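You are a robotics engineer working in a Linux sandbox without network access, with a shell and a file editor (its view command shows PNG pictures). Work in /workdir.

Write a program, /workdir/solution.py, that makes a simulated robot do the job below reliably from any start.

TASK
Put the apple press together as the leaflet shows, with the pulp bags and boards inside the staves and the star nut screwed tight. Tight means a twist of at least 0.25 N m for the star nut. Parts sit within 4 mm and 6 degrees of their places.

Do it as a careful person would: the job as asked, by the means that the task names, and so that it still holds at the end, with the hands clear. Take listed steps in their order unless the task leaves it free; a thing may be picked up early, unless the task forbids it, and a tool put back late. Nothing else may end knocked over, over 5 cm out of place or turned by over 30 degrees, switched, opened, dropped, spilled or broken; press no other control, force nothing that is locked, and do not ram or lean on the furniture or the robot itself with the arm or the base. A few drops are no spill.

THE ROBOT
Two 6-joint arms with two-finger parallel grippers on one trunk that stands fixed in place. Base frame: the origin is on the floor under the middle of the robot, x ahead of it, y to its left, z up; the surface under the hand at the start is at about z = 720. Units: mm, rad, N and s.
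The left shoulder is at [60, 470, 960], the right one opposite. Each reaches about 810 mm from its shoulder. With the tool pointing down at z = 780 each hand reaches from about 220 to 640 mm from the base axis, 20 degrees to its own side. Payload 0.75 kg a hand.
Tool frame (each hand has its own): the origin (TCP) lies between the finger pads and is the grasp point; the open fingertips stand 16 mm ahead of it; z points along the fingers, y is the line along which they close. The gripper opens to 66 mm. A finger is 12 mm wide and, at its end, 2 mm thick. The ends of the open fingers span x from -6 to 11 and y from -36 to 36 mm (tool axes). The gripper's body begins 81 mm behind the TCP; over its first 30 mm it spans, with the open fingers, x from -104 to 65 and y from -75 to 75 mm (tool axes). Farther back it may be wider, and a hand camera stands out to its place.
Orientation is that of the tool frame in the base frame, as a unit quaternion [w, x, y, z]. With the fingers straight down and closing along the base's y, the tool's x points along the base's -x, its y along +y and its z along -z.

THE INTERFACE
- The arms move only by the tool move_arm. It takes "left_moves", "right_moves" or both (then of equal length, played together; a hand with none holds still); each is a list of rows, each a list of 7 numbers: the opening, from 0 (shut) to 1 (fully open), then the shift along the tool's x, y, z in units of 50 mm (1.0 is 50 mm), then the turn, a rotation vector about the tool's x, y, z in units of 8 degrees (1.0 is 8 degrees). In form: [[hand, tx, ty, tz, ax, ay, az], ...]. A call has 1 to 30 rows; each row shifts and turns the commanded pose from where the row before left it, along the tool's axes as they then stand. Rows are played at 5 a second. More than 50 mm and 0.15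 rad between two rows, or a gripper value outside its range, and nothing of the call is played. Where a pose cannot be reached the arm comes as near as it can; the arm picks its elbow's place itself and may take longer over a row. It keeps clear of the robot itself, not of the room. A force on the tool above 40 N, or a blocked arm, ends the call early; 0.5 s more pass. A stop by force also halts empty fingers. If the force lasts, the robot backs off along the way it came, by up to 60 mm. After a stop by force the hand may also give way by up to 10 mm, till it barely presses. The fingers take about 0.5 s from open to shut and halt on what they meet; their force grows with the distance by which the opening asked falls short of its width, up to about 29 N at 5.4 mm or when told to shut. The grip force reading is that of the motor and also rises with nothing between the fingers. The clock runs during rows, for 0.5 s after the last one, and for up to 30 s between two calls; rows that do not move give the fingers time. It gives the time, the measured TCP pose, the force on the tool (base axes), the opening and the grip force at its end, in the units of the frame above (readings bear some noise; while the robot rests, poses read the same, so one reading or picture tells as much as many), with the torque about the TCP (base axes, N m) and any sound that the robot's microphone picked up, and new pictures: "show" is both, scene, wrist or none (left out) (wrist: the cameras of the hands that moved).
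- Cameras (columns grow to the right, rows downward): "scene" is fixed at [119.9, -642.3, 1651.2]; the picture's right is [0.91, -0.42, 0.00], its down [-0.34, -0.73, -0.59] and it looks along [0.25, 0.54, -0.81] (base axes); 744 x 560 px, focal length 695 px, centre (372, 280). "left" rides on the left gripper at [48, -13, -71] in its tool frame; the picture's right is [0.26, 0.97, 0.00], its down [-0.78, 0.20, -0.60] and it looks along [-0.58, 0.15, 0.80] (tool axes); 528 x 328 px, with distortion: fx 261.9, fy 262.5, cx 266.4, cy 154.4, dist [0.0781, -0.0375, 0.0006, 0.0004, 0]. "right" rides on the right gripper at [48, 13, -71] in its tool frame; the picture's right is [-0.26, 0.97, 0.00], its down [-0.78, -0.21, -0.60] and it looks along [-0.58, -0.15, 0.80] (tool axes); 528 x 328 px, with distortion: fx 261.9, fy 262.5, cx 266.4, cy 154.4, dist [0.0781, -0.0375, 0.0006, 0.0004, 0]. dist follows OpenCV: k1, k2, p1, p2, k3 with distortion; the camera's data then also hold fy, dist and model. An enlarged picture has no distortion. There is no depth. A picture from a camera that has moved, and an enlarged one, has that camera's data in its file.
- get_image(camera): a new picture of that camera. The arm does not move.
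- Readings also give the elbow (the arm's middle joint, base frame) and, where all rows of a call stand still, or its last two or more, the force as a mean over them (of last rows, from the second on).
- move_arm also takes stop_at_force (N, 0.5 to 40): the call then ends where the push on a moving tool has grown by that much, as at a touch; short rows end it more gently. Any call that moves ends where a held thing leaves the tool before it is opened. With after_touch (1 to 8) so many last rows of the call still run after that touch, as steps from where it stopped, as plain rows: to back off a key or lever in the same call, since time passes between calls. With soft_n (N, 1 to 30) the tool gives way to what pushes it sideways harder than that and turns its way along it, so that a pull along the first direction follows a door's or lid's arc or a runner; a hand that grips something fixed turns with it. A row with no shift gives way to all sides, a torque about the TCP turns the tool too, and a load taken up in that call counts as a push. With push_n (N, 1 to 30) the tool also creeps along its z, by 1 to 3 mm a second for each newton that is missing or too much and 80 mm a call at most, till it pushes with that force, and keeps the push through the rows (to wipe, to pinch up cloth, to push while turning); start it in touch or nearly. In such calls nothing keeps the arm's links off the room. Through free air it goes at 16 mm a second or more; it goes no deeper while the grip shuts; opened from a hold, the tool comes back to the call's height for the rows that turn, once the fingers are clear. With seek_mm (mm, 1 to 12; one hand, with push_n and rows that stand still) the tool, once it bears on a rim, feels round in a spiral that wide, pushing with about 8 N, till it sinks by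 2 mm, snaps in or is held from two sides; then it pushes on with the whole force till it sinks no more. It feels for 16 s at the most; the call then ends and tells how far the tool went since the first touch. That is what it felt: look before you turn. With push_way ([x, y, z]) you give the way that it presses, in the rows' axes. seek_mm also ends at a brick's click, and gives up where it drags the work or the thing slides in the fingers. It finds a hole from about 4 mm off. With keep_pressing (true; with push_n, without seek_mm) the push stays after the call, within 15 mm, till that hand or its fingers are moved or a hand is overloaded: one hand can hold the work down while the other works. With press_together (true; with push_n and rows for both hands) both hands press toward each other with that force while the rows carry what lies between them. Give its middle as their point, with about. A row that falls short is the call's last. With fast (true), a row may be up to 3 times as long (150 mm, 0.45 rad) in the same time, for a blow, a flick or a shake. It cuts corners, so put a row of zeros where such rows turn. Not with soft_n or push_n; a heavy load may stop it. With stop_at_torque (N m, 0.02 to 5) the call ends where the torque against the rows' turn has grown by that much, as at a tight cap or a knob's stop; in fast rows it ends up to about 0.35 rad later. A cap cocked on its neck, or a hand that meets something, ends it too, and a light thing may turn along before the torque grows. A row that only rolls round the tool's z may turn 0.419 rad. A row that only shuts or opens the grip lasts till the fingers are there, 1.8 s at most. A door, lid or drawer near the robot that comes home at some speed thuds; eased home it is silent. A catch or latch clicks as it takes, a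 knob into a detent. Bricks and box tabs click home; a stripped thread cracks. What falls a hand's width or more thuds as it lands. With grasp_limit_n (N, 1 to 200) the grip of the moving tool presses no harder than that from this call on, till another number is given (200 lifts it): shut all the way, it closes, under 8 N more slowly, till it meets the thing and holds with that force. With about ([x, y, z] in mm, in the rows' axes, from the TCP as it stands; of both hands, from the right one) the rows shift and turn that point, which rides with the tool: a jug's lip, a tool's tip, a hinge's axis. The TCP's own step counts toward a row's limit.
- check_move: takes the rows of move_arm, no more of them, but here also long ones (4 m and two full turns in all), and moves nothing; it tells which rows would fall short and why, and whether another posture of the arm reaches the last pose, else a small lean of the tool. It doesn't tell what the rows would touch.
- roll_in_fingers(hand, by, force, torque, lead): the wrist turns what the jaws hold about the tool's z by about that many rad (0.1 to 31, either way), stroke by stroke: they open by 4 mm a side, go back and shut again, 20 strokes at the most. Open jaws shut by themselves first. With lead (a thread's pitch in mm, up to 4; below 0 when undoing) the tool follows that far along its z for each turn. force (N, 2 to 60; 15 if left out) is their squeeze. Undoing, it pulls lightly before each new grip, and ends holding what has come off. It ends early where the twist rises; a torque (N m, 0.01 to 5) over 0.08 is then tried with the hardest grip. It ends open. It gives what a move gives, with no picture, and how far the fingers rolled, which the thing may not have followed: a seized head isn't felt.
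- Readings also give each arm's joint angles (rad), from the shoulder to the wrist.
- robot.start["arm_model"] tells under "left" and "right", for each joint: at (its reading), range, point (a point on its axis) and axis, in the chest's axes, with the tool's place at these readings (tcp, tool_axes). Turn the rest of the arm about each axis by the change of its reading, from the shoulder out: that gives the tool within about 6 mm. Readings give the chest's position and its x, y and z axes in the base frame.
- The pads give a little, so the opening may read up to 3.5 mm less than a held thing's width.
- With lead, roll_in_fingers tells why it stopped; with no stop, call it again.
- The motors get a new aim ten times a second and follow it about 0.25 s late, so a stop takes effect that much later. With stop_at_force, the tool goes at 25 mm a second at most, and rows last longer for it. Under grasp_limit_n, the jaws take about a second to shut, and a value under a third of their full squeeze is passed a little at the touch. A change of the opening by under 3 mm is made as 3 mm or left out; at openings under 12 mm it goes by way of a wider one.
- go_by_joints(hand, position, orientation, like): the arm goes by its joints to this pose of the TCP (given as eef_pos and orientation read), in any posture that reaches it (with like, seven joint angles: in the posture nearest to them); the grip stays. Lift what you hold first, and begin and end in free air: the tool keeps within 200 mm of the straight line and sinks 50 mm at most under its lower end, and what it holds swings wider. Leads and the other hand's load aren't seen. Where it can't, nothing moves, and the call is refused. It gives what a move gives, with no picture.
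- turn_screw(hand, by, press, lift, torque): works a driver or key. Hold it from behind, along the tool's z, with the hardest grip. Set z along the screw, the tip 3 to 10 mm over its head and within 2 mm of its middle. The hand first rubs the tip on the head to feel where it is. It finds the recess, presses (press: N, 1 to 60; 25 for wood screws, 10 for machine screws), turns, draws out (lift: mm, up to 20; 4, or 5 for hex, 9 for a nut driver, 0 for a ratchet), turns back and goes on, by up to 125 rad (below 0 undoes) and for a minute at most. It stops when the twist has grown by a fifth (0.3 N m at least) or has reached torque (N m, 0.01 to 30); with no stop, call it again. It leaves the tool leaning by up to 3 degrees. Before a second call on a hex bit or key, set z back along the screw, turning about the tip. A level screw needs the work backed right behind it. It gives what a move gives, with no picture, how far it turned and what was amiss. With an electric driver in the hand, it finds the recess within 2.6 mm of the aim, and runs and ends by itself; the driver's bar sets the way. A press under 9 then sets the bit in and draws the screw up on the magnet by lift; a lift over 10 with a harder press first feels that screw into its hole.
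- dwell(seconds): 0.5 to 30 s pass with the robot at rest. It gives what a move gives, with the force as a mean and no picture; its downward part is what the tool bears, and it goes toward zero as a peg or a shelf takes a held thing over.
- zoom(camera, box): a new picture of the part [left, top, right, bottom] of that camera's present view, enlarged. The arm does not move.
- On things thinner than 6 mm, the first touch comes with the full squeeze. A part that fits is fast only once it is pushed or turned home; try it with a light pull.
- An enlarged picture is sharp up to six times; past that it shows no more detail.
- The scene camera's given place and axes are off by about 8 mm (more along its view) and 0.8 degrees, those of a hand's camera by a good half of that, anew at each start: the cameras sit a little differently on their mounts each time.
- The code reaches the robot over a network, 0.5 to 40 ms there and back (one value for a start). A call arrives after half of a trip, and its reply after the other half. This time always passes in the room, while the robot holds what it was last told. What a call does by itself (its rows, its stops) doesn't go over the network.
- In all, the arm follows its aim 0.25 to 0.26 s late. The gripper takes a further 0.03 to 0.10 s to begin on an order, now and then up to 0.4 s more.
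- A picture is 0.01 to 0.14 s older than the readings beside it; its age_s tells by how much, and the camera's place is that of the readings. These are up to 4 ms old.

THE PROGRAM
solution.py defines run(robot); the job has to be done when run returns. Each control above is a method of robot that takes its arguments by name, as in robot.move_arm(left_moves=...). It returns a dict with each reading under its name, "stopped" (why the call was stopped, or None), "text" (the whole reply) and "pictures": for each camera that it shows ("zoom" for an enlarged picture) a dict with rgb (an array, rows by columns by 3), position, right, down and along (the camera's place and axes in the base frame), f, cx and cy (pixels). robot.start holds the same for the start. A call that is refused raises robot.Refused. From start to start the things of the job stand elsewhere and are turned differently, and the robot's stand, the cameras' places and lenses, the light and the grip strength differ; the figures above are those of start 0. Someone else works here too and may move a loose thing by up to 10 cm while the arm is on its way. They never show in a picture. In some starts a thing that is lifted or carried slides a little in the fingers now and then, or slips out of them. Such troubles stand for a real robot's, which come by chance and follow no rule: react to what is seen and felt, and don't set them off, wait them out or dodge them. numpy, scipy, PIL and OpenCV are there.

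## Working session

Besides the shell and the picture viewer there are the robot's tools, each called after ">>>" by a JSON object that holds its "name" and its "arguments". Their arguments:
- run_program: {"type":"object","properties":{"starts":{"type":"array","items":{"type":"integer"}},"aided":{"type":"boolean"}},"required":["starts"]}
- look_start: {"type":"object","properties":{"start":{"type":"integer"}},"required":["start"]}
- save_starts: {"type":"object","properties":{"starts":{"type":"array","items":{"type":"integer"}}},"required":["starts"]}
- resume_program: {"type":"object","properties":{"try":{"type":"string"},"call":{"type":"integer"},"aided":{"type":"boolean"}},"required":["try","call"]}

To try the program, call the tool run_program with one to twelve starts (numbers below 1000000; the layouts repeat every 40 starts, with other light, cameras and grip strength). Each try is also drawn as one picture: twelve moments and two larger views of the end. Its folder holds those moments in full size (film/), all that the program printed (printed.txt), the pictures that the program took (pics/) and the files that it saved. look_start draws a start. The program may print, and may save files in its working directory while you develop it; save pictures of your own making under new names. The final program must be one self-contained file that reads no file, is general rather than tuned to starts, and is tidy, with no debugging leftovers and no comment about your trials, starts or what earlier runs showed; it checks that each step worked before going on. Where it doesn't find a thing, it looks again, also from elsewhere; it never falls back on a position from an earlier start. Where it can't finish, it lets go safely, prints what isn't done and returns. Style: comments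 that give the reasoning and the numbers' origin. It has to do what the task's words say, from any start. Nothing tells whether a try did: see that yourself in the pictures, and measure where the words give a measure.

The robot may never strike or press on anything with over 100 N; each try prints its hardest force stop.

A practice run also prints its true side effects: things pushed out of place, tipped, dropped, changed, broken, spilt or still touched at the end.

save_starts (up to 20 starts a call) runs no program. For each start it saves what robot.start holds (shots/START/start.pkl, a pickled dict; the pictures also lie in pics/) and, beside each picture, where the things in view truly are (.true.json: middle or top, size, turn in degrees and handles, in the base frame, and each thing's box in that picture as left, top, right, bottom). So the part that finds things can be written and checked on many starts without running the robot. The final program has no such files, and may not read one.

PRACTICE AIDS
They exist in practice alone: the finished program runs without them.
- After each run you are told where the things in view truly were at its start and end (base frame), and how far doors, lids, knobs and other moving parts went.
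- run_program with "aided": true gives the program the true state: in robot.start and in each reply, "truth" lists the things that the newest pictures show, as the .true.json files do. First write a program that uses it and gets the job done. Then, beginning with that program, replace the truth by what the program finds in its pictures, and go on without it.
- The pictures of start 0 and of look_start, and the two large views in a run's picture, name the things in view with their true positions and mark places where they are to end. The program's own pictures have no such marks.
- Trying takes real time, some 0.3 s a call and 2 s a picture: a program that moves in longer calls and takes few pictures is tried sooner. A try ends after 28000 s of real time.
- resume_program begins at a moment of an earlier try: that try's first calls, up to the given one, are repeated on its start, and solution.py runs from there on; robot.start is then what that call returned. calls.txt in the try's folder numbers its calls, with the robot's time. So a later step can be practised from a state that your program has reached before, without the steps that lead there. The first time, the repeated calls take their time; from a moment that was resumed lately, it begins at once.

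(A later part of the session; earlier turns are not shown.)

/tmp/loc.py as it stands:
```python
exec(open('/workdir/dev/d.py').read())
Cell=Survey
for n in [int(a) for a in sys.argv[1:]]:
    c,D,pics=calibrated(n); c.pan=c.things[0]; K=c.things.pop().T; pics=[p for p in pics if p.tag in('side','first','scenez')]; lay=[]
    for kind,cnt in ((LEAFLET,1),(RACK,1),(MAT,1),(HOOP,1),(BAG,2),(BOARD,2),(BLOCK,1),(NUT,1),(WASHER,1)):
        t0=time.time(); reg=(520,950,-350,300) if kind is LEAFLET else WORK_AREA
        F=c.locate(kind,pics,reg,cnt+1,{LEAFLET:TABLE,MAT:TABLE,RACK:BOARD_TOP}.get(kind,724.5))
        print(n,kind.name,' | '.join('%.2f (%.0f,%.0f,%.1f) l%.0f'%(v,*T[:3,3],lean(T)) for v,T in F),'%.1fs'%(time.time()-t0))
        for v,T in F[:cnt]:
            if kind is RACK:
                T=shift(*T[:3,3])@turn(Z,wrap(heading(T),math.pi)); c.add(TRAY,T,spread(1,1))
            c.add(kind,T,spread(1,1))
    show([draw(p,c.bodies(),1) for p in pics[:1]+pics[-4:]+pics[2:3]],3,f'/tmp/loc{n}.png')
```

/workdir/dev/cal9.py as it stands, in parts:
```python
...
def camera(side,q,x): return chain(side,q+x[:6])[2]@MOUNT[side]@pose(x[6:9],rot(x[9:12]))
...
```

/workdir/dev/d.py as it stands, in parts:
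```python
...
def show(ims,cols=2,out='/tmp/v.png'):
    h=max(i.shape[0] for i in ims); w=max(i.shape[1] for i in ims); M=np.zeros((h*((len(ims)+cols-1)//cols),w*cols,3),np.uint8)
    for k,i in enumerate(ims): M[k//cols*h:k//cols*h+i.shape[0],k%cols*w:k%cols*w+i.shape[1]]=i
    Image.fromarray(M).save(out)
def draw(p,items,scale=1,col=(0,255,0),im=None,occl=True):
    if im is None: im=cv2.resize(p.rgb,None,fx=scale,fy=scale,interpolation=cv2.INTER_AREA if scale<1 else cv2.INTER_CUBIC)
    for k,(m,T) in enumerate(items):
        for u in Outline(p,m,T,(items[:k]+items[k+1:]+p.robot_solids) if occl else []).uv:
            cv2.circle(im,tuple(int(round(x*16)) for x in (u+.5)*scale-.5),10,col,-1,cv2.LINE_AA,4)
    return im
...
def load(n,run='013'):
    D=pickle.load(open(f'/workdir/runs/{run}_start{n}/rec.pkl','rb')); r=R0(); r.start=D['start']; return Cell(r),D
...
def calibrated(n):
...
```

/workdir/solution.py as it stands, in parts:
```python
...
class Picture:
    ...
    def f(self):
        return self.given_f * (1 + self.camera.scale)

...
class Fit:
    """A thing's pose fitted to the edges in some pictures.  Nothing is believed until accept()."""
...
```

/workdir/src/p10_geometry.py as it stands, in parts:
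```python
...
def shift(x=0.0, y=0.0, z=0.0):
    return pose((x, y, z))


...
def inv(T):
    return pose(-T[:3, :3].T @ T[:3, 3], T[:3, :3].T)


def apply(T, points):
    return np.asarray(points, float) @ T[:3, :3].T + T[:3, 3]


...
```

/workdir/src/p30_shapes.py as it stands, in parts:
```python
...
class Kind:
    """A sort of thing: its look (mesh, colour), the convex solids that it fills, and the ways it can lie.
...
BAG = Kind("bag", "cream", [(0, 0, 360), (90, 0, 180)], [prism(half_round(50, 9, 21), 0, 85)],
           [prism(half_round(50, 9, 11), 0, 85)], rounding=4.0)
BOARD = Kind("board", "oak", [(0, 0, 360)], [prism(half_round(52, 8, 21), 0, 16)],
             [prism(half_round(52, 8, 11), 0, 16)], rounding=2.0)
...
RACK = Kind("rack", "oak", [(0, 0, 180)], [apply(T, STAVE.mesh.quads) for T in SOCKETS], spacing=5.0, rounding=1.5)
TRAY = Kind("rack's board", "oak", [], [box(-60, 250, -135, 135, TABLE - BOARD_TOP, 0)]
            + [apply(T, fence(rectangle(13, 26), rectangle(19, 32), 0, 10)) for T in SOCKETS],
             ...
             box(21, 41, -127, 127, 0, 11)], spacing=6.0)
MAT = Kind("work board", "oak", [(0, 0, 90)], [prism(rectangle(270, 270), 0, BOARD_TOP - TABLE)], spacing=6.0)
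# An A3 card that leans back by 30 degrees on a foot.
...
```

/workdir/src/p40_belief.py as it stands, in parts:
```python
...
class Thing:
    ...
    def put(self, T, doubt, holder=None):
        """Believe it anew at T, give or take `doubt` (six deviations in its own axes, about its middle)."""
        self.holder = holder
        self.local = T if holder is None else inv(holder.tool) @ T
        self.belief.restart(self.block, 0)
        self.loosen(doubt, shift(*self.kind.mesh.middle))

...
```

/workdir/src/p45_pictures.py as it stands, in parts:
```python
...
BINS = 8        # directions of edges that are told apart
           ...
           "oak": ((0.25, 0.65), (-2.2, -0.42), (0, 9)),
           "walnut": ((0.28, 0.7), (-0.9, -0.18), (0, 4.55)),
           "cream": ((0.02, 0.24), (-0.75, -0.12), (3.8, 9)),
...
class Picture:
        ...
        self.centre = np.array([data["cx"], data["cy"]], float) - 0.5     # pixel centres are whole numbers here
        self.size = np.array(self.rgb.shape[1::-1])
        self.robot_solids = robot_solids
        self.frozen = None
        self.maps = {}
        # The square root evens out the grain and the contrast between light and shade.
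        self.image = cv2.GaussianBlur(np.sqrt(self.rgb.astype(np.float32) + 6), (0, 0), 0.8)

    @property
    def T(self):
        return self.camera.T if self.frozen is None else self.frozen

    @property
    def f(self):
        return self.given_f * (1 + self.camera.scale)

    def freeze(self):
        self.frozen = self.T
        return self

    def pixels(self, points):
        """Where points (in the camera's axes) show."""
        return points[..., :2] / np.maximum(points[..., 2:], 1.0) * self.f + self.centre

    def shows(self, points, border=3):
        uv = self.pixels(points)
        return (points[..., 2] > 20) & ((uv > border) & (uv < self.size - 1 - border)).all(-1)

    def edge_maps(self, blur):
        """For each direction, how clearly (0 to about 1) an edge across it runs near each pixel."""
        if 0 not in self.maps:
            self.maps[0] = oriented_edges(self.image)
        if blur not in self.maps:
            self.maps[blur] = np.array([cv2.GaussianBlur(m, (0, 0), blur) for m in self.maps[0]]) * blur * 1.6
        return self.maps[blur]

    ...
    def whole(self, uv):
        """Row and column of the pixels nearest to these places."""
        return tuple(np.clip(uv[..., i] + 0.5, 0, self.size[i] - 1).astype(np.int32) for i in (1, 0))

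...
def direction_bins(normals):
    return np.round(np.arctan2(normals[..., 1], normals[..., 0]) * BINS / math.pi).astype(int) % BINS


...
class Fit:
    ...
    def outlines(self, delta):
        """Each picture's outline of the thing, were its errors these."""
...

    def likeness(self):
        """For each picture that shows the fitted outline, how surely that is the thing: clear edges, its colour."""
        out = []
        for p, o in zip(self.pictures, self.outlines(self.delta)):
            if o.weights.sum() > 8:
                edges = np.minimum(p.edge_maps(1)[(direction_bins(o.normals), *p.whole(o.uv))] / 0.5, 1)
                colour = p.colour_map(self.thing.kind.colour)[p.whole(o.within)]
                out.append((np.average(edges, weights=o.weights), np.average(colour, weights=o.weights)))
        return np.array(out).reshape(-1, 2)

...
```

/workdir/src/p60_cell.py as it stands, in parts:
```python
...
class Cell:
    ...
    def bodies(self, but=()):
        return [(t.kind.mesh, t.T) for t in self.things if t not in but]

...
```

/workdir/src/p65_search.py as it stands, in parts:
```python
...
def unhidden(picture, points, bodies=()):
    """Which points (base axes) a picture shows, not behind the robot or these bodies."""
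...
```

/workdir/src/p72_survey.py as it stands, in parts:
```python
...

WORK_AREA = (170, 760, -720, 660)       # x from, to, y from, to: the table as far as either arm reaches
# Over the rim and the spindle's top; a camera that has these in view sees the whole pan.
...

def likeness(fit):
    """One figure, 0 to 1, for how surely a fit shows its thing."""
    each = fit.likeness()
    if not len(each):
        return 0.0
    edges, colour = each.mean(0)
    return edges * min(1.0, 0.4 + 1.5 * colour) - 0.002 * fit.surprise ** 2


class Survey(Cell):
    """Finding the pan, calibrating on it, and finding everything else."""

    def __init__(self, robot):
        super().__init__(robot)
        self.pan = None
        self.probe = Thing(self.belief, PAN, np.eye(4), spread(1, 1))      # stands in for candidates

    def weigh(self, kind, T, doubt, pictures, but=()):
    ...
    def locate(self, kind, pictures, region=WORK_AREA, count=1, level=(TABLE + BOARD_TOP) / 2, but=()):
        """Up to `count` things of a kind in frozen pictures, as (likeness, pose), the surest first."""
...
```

```bash
cd /workdir; cat > /tmp/fp.py <<'E'
exec(open('/workdir/dev/d.py').read())
Cell=Survey; ims=[]
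for n,kind,xy in ((0,BAG,(468,-353)),(1,BOARD,(677,206)),(1,BOARD,(490,-165)),(0,MAT,(427,-311)),(15,BAG,(264,-113))):
    c,D,pics=calibrated(n); c.pan=c.things[0]; pics=[p for p in pics if p.tag in('side','first','scenez')]
    w=c.weigh; L=[]
    def weigh(kind,T,doubt,pictures,but=()):
        c.probe.kind=kind; c.probe.put(T,doubt); f=Fit(c.probe,pictures,c.bodies(but)); L.append((likeness(f),f.T,pictures,f.likeness(),f.amount)); return L[-1][:2]
    c.weigh=weigh; F=c.locate(kind,pics,(xy[0]-50,xy[0]+50,xy[1]-50,xy[1]+50),1,720 if kind is MAT else 724.5)
    if not L: print('none'); continue
    v,T,ps,each,am=max(L,key=lambda l:l[0]); print(n,kind.name,v,T[:3,3],each.T,am)
    ims+=[draw(p,[(kind.mesh,T)],528/p.size[0])[:328] for p in (ps*3)[:3]]
show(ims,3)
E
python /tmp/fp.py
```

```text
0 bag 0.5103552219865236 [ 471.1  -398.62  712.54] [[0.56 0.47]
 [0.79 0.65]] 138.39376976824775
1 board 0.5164690305049213 [601.81 204.75 728.63] [[0.47 0.56 0.56]
 [0.9  0.91 0.9 ]] 175.52695670568605
1 board 0.3916419654988067 [ 515.42 -199.06  720.79] [[0.46 0.44 0.37 0.32]
 [0.5  0.67 0.65 0.56]] 218.48970327752716
0 work board 0.37614309574472693 [ 427.48 -311.09  719.62] [[0.58 0.64 0.78 0.74]
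 [0.13 0.14 0.11 0.06]] 366.95927227968957
15 bag 0.5284125807441422 [ 213.52 -117.67  712.12] [[0.53]
 [0.74]] 54.24623620461194
```

View /tmp/v.png

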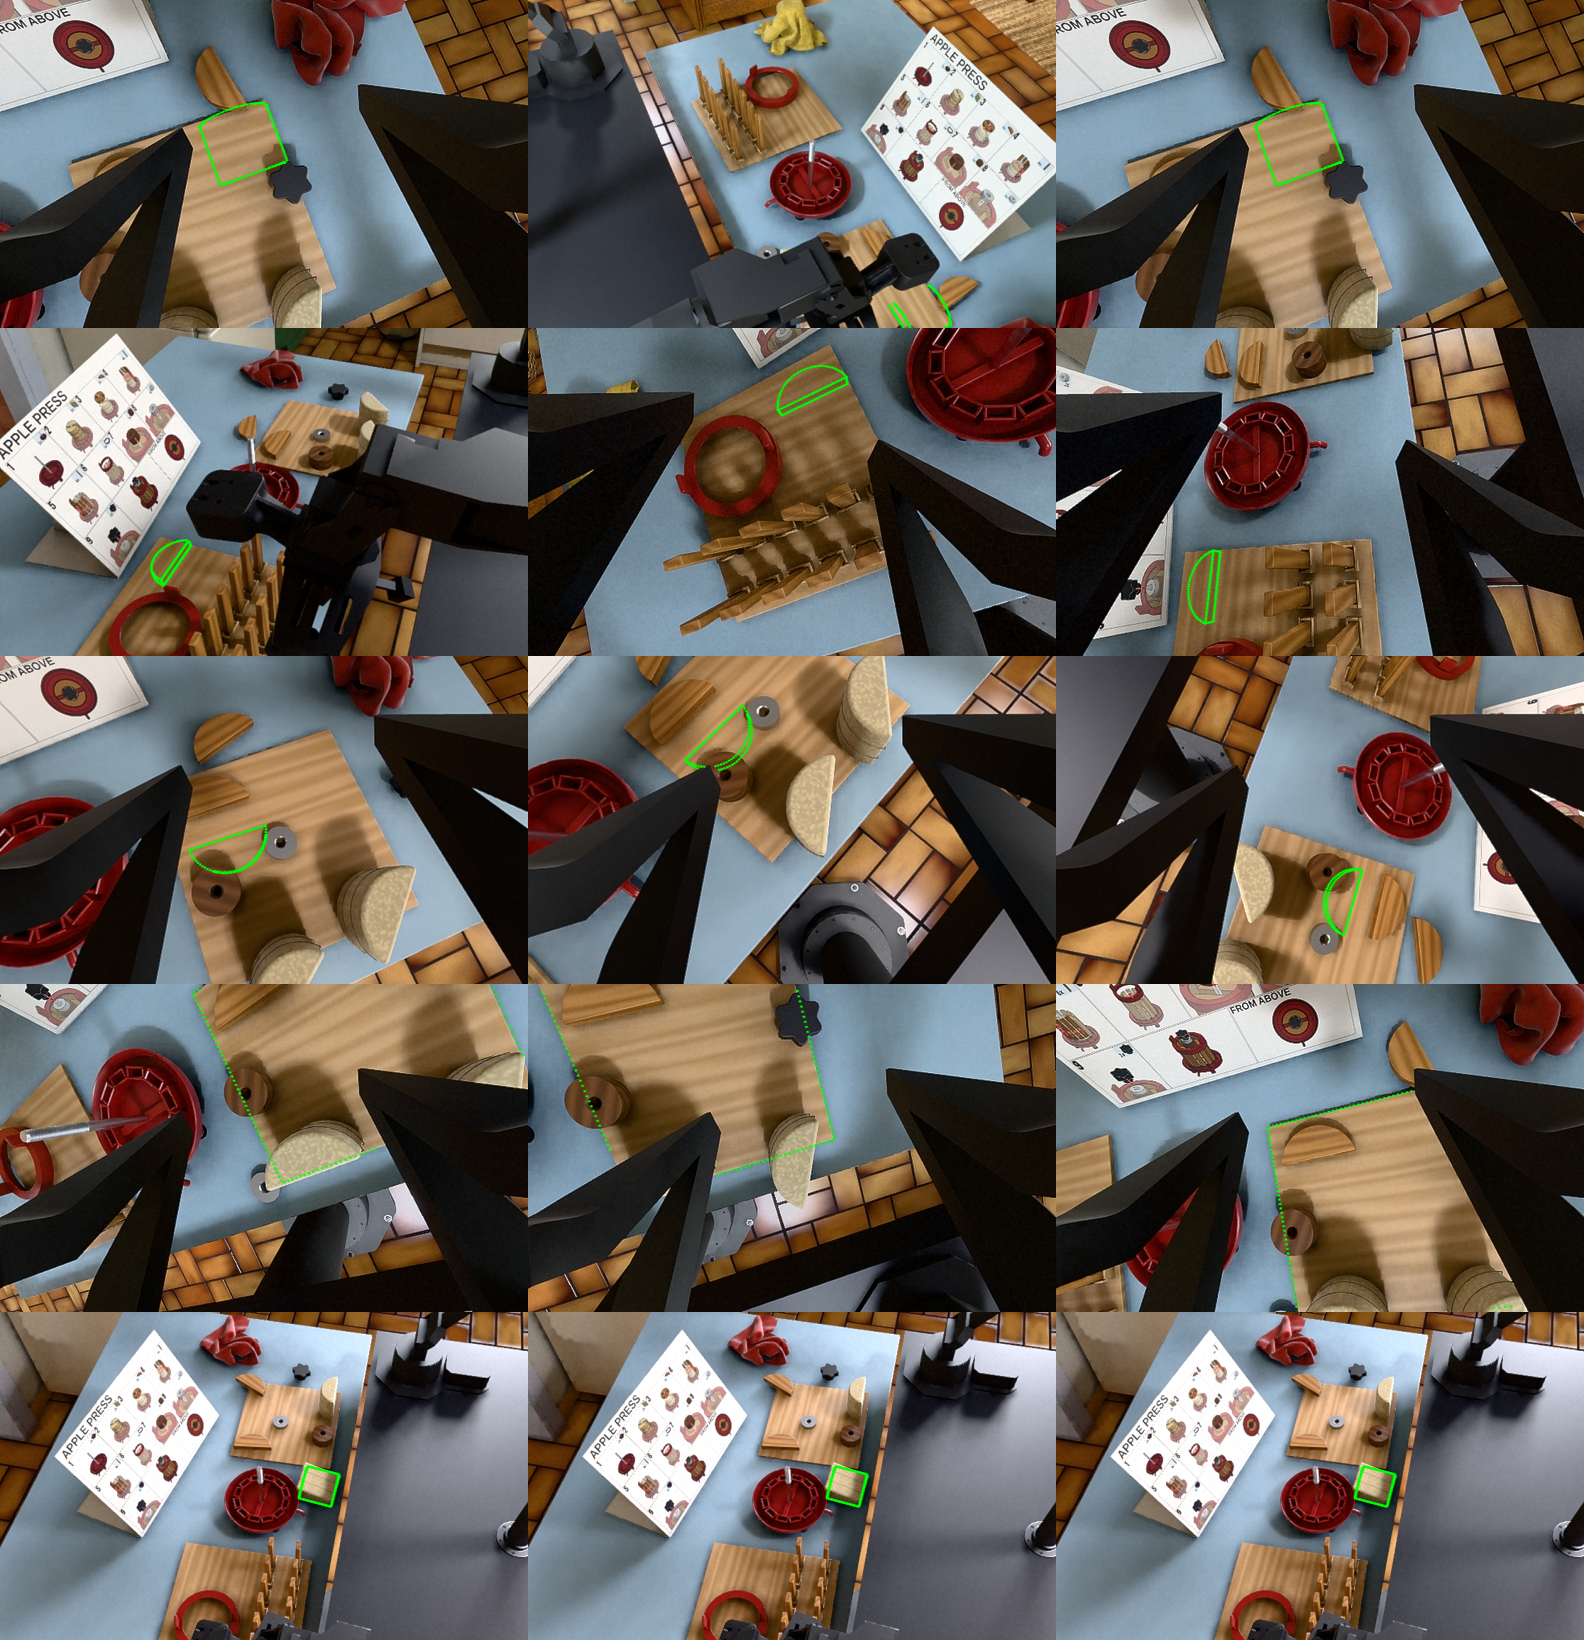

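```bash
cd /workdir; python - <<'E'
s=open('src/p45_pictures.py').read()
a=s.index('    def likeness(self):'); b=s.index('    @property\n    def T(self):\n        """The pose that accept')
s=s[:a]+'''    @property
    def likeness(self):
        """How surely (0 to 1) this is the thing: it has its colour, and clear edges in every direction.

        Wood grain or a board's rim can stand in for the edges of one direction, so the weaker ones count.
        """
        support, amounts = [0.0], [6.0]
        for p, o in zip(self.pictures, self.outlines(self.delta)):
            bins = direction_bins(o.normals)
            clear = np.minimum(p.edge_maps(1)[(bins, *p.whole(o.uv))] / 0.6, 1)
            for k in range(BINS):
                amounts.append(o.weights[bins == k].sum() + 1e-9)
                support.append(o.weights[bins == k] @ clear[bins == k] / amounts[-1])
        order = np.argsort(support)
        share = np.diff(np.minimum(np.cumsum(np.array(amounts)[order]) / sum(amounts), 0.55), prepend=0) / 0.55
        return share @ np.array(support)[order] * min(1.0, 0.4 + 1.5 * self.colour) - 0.001 * self.surprise ** 2

'''+s[b:]
open('src/p45_pictures.py','w').write(s)
s=open('src/p72_survey.py').read()
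a=s.index('def likeness(fit):'); b=s.index('class Survey')
s=s[:a]+s[b:]
s=s.replace("likeness(fit)","fit.likeness").replace("WORK_AREA = (170, 760, -720, 660)","WORK_AREA = (190, 740, -680, 600)")
open('src/p72_survey.py','w').write(s)
s=open('src/p45_pictures.py').read()
s=s.replace('''           "walnut":''','''           "beech": ((0.14, 0.5), (-1.2, -0.3), (3.6, 9)),
           "walnut":''')
open('src/p45_pictures.py','w').write(s)
s=open('src/p30_shapes.py').read()
s=s.replace('Kind("work board", "oak"','Kind("work board", "beech"').replace('''Kind("rack's board", "oak"''','''Kind("rack's board", "beech"''')
open('src/p30_shapes.py','w').write(s)
E
cat > /tmp/col.py <<'E'
exec(open('/workdir/dev/d.py').read())
for n in (0,1,2,4,7,13,15):
    c,D,pics=calibrated(n); lay=pickle.load(open(f'/tmp/lay{n}.pkl','rb')); P=c.things[0].T
    M=[T for k,T in lay if k=='work board'][0]; B=[T for k,T in lay if k=='bag'][0]; BD=[T for k,T in lay if k=='board'][0]
    rng=np.random.default_rng(0); sets=dict(mat=apply(M,np.c_[rng.uniform(-120,120,(300,2)),np.full(300,9)]),bag=apply(B,np.c_[rng.uniform(-25,25,99),rng.uniform(14,38,99),np.full(99,85)]),board=apply(BD,np.c_[rng.uniform(-25,25,99),rng.uniform(14,38,99),np.full(99,16)]),table=apply(shift(*P[:3,3]),np.c_[rng.uniform(100,160,99),rng.uniform(-80,80,99),np.zeros(99)]))
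    for cam in('scene','right'):
        out=[]
        for k,G in sets.items():
            v=[]
            for p in pics:
                if p.camera.name==cam:
                    ok=unhidden(p,G); r,g,b=(2*np.log(p.image[p.whole(p.pixels(apply(inv(p.T),G[ok])))])).T; v+=list(np.c_[r-g,b-g,(r+g+b)/3])
            out.append(k+str(np.median(v,0)) if v else k+'-')
        print(n,cam,*out)
E
export OMP_NUM_THREADS=1; python /tmp/col.py > /tmp/o1 2>&1 & python /tmp/loc.py 0 1 7 15 > /tmp/o0 2>&1; wait; cat /tmp/o0 /tmp/o1
```

```text
0 leaflet 0.60 (669,-128,720.0) l0 4.4s
0 rack 0.51 (364,230,729.0) l0 | 0.37 (240,578,729.0) l0 9.4s
0 work board 0.46 (427,-311,719.6) l0 | 0.44 (286,-310,720.0) l0 4.2s
0 hoop 0.66 (514,311,729.2) l1 | 0.10 (639,-567,726.9) l5 3.3s
0 bag 0.50 (298,-244,727.0) l1 | 0.50 (468,-353,717.9) l91 | 0.48 (291,-407,724.6) l3 12.7s
0 board 0.74 (608,-418,723.7) l3 | 0.55 (493,-243,726.9) l3 | 0.31 (614,234,725.4) l1 7.1s
0 block 0.63 (415,-194,725.8) l1 | 0.38 (184,596,750.8) l89 1.8s
0 nut 0.57 (444,-435,725.8) l2 | 0.15 (212,255,749.6) l91 1.5s
0 washer 0.45 (297,-149,722.0) l1 0.2s
1 leaflet 0.60 (736,43,720.0) l0 1.5s
1 rack 0.60 (428,283,728.9) l0 | 0.13 (259,-168,729.1) l0 12.1s
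1 work board 0.52 (477,-261,719.4) l0 | 0.48 (382,-260,719.6) l0 4.8s
1 hoop 0.72 (568,348,729.0) l1 | 0.27 (693,-557,716.3) l6 3.3s
1 bag 0.76 (324,-216,727.0) l1 | 0.63 (356,-339,725.8) l1 | 0.33 (203,-294,712.1) l91 7.8s
1 board 0.76 (632,-247,721.5) l1 | 0.46 (542,-194,725.6) l3 | 0.26 (677,206,723.6) l0 11.9s
1 block 0.53 (449,-167,725.9) l1 | 0.29 (215,143,752.3) l90 3.0s
1 nut 0.54 (492,-458,720.2) l2 | 0.16 (271,185,748.5) l89 1.9s
1 washer 0.59 (477,-260,726.0) l0 | 0.09 (193,-171,724.0) l1 0.4s
7 leaflet 0.61 (752,43,720.0) l0 | 0.06 (731,-263,720.0) l0 3.7s
7 rack 0.53 (403,374,728.8) l0 | 0.25 (520,-682,729.0) l0 16.5s
7 work board 0.61 (483,-213,719.6) l0 | 0.29 (380,-217,720.0) l0 4.5s
7 hoop 0.64 (556,408,727.9) l1 | 0.15 (685,-443,719.2) l5 3.3s
7 bag 0.73 (352,-385,710.8) l90 | 0.56 (352,-113,725.6) l2 | 0.41 (526,-299,708.6) l88 7.6s
7 board 0.63 (356,-264,727.2) l0 | 0.33 (545,-144,725.2) l3 | 0.25 (531,-596,725.3) l5 15.0s
7 block 0.57 (481,-106,726.1) l1 | 0.29 (458,-650,752.5) l91 2.6s
7 nut 0.46 (474,-367,731.8) l55 | 0.14 (288,220,748.4) l89 3.0s
7 washer 0.57 (484,-214,726.6) l0 0.4s
15 leaflet 0.76 (620,-94,720.4) l0 5.7s
15 rack 0.54 (293,229,728.9) l0 | 0.40 (213,-203,729.0) l0 7.2s
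15 work board 0.76 (374,-309,720.0) l0 | 0.32 (285,-312,719.7) l0 4.4s
15 hoop 0.64 (440,294,726.8) l2 | 0.20 (577,-557,716.2) l10 4.8s
15 bag 0.65 (248,-379,726.0) l2 | 0.35 (214,-118,711.8) l85 | 0.34 (314,-224,711.2) l85 13.1s
15 board 0.52 (516,-402,724.9) l2 | 0.50 (452,-189,725.2) l1 | 0.24 (344,-228,721.0) l2 6.4s
15 block 0.52 (272,-269,726.9) l1 | 0.13 (329,164,750.4) l89 1.8s
15 nut 0.54 (372,-493,720.1) l3 | 0.11 (204,-280,749.0) l90 1.5s
15 washer 0.65 (395,-301,727.5) l1 0.4s
0 scene mat[ 0.19 -0.33  5.  ] bag- board[ 0.3  -0.56  4.84] table[-0.19  0.09  5.01]
0 right mat[ 0.22 -0.35  4.89] bag[ 0.07 -0.21  5.15] board[ 0.33 -0.58  4.7 ] table[-0.16  0.08  4.79]
1 scene mat[ 0.24 -0.38  4.91] bag- board[ 0.34 -0.58  4.76] table[-0.17  0.1   4.95]
1 right mat[ 0.27 -0.4   4.85] bag[ 0.12 -0.25  5.17] board[ 0.42 -0.82  4.41] table[-0.12  0.06  4.83]
2 scene mat[ 0.28 -0.46  4.97] bag[ 0.15 -0.33  5.19] board[ 0.4  -0.75  4.72] table[-0.12  0.03  4.93]
2 right mat[ 0.3  -0.45  5.06] bag[ 0.17 -0.34  5.25] board[ 0.41 -0.72  4.84] table[-0.1   0.03  4.88]
4 scene mat[ 0.22 -0.33  4.85] bag[ 0.15 -0.35  4.82] board[ 0.33 -0.51  4.99] table[-0.15  0.11  5.32]
4 right mat[ 0.24 -0.37  4.73] bag[ 0.11 -0.28  4.99] board[ 0.34 -0.52  4.88] table[-0.13  0.04  4.83]
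7 scene mat[ 0.28 -0.43  4.83] bag[ 0.14 -0.01  3.71] board[ 0.39 -0.7   4.64] table[-0.08  0.02  4.82]
7 right mat[ 0.26 -0.37  4.97] bag[ 0.12 -0.24  5.16] board[ 0.39 -0.7   4.68] table[-0.1   0.06  4.91]
13 scene mat[ 0.25 -0.34  4.86] bag[ 0.09 -0.19  5.17] board[ 0.35 -0.53  4.75] table[-0.13  0.1   4.98]
13 right mat[ 0.25 -0.34  4.99] bag[ 0.1  -0.22  5.35] board[ 0.36 -0.56  4.81] table[-0.13  0.08  5.14]
15 scene mat[ 0.24 -0.28  5.11] bag[ 0.1  -0.19  5.37] board[ 0.32 -0.38  5.05] table[-0.13  0.11  5.22]
15 right mat[ 0.25 -0.36  4.93] bag[ 0.1  -0.23  5.17] board[ 0.36 -0.57  4.76] table[-0.15  0.09  5.06]
```

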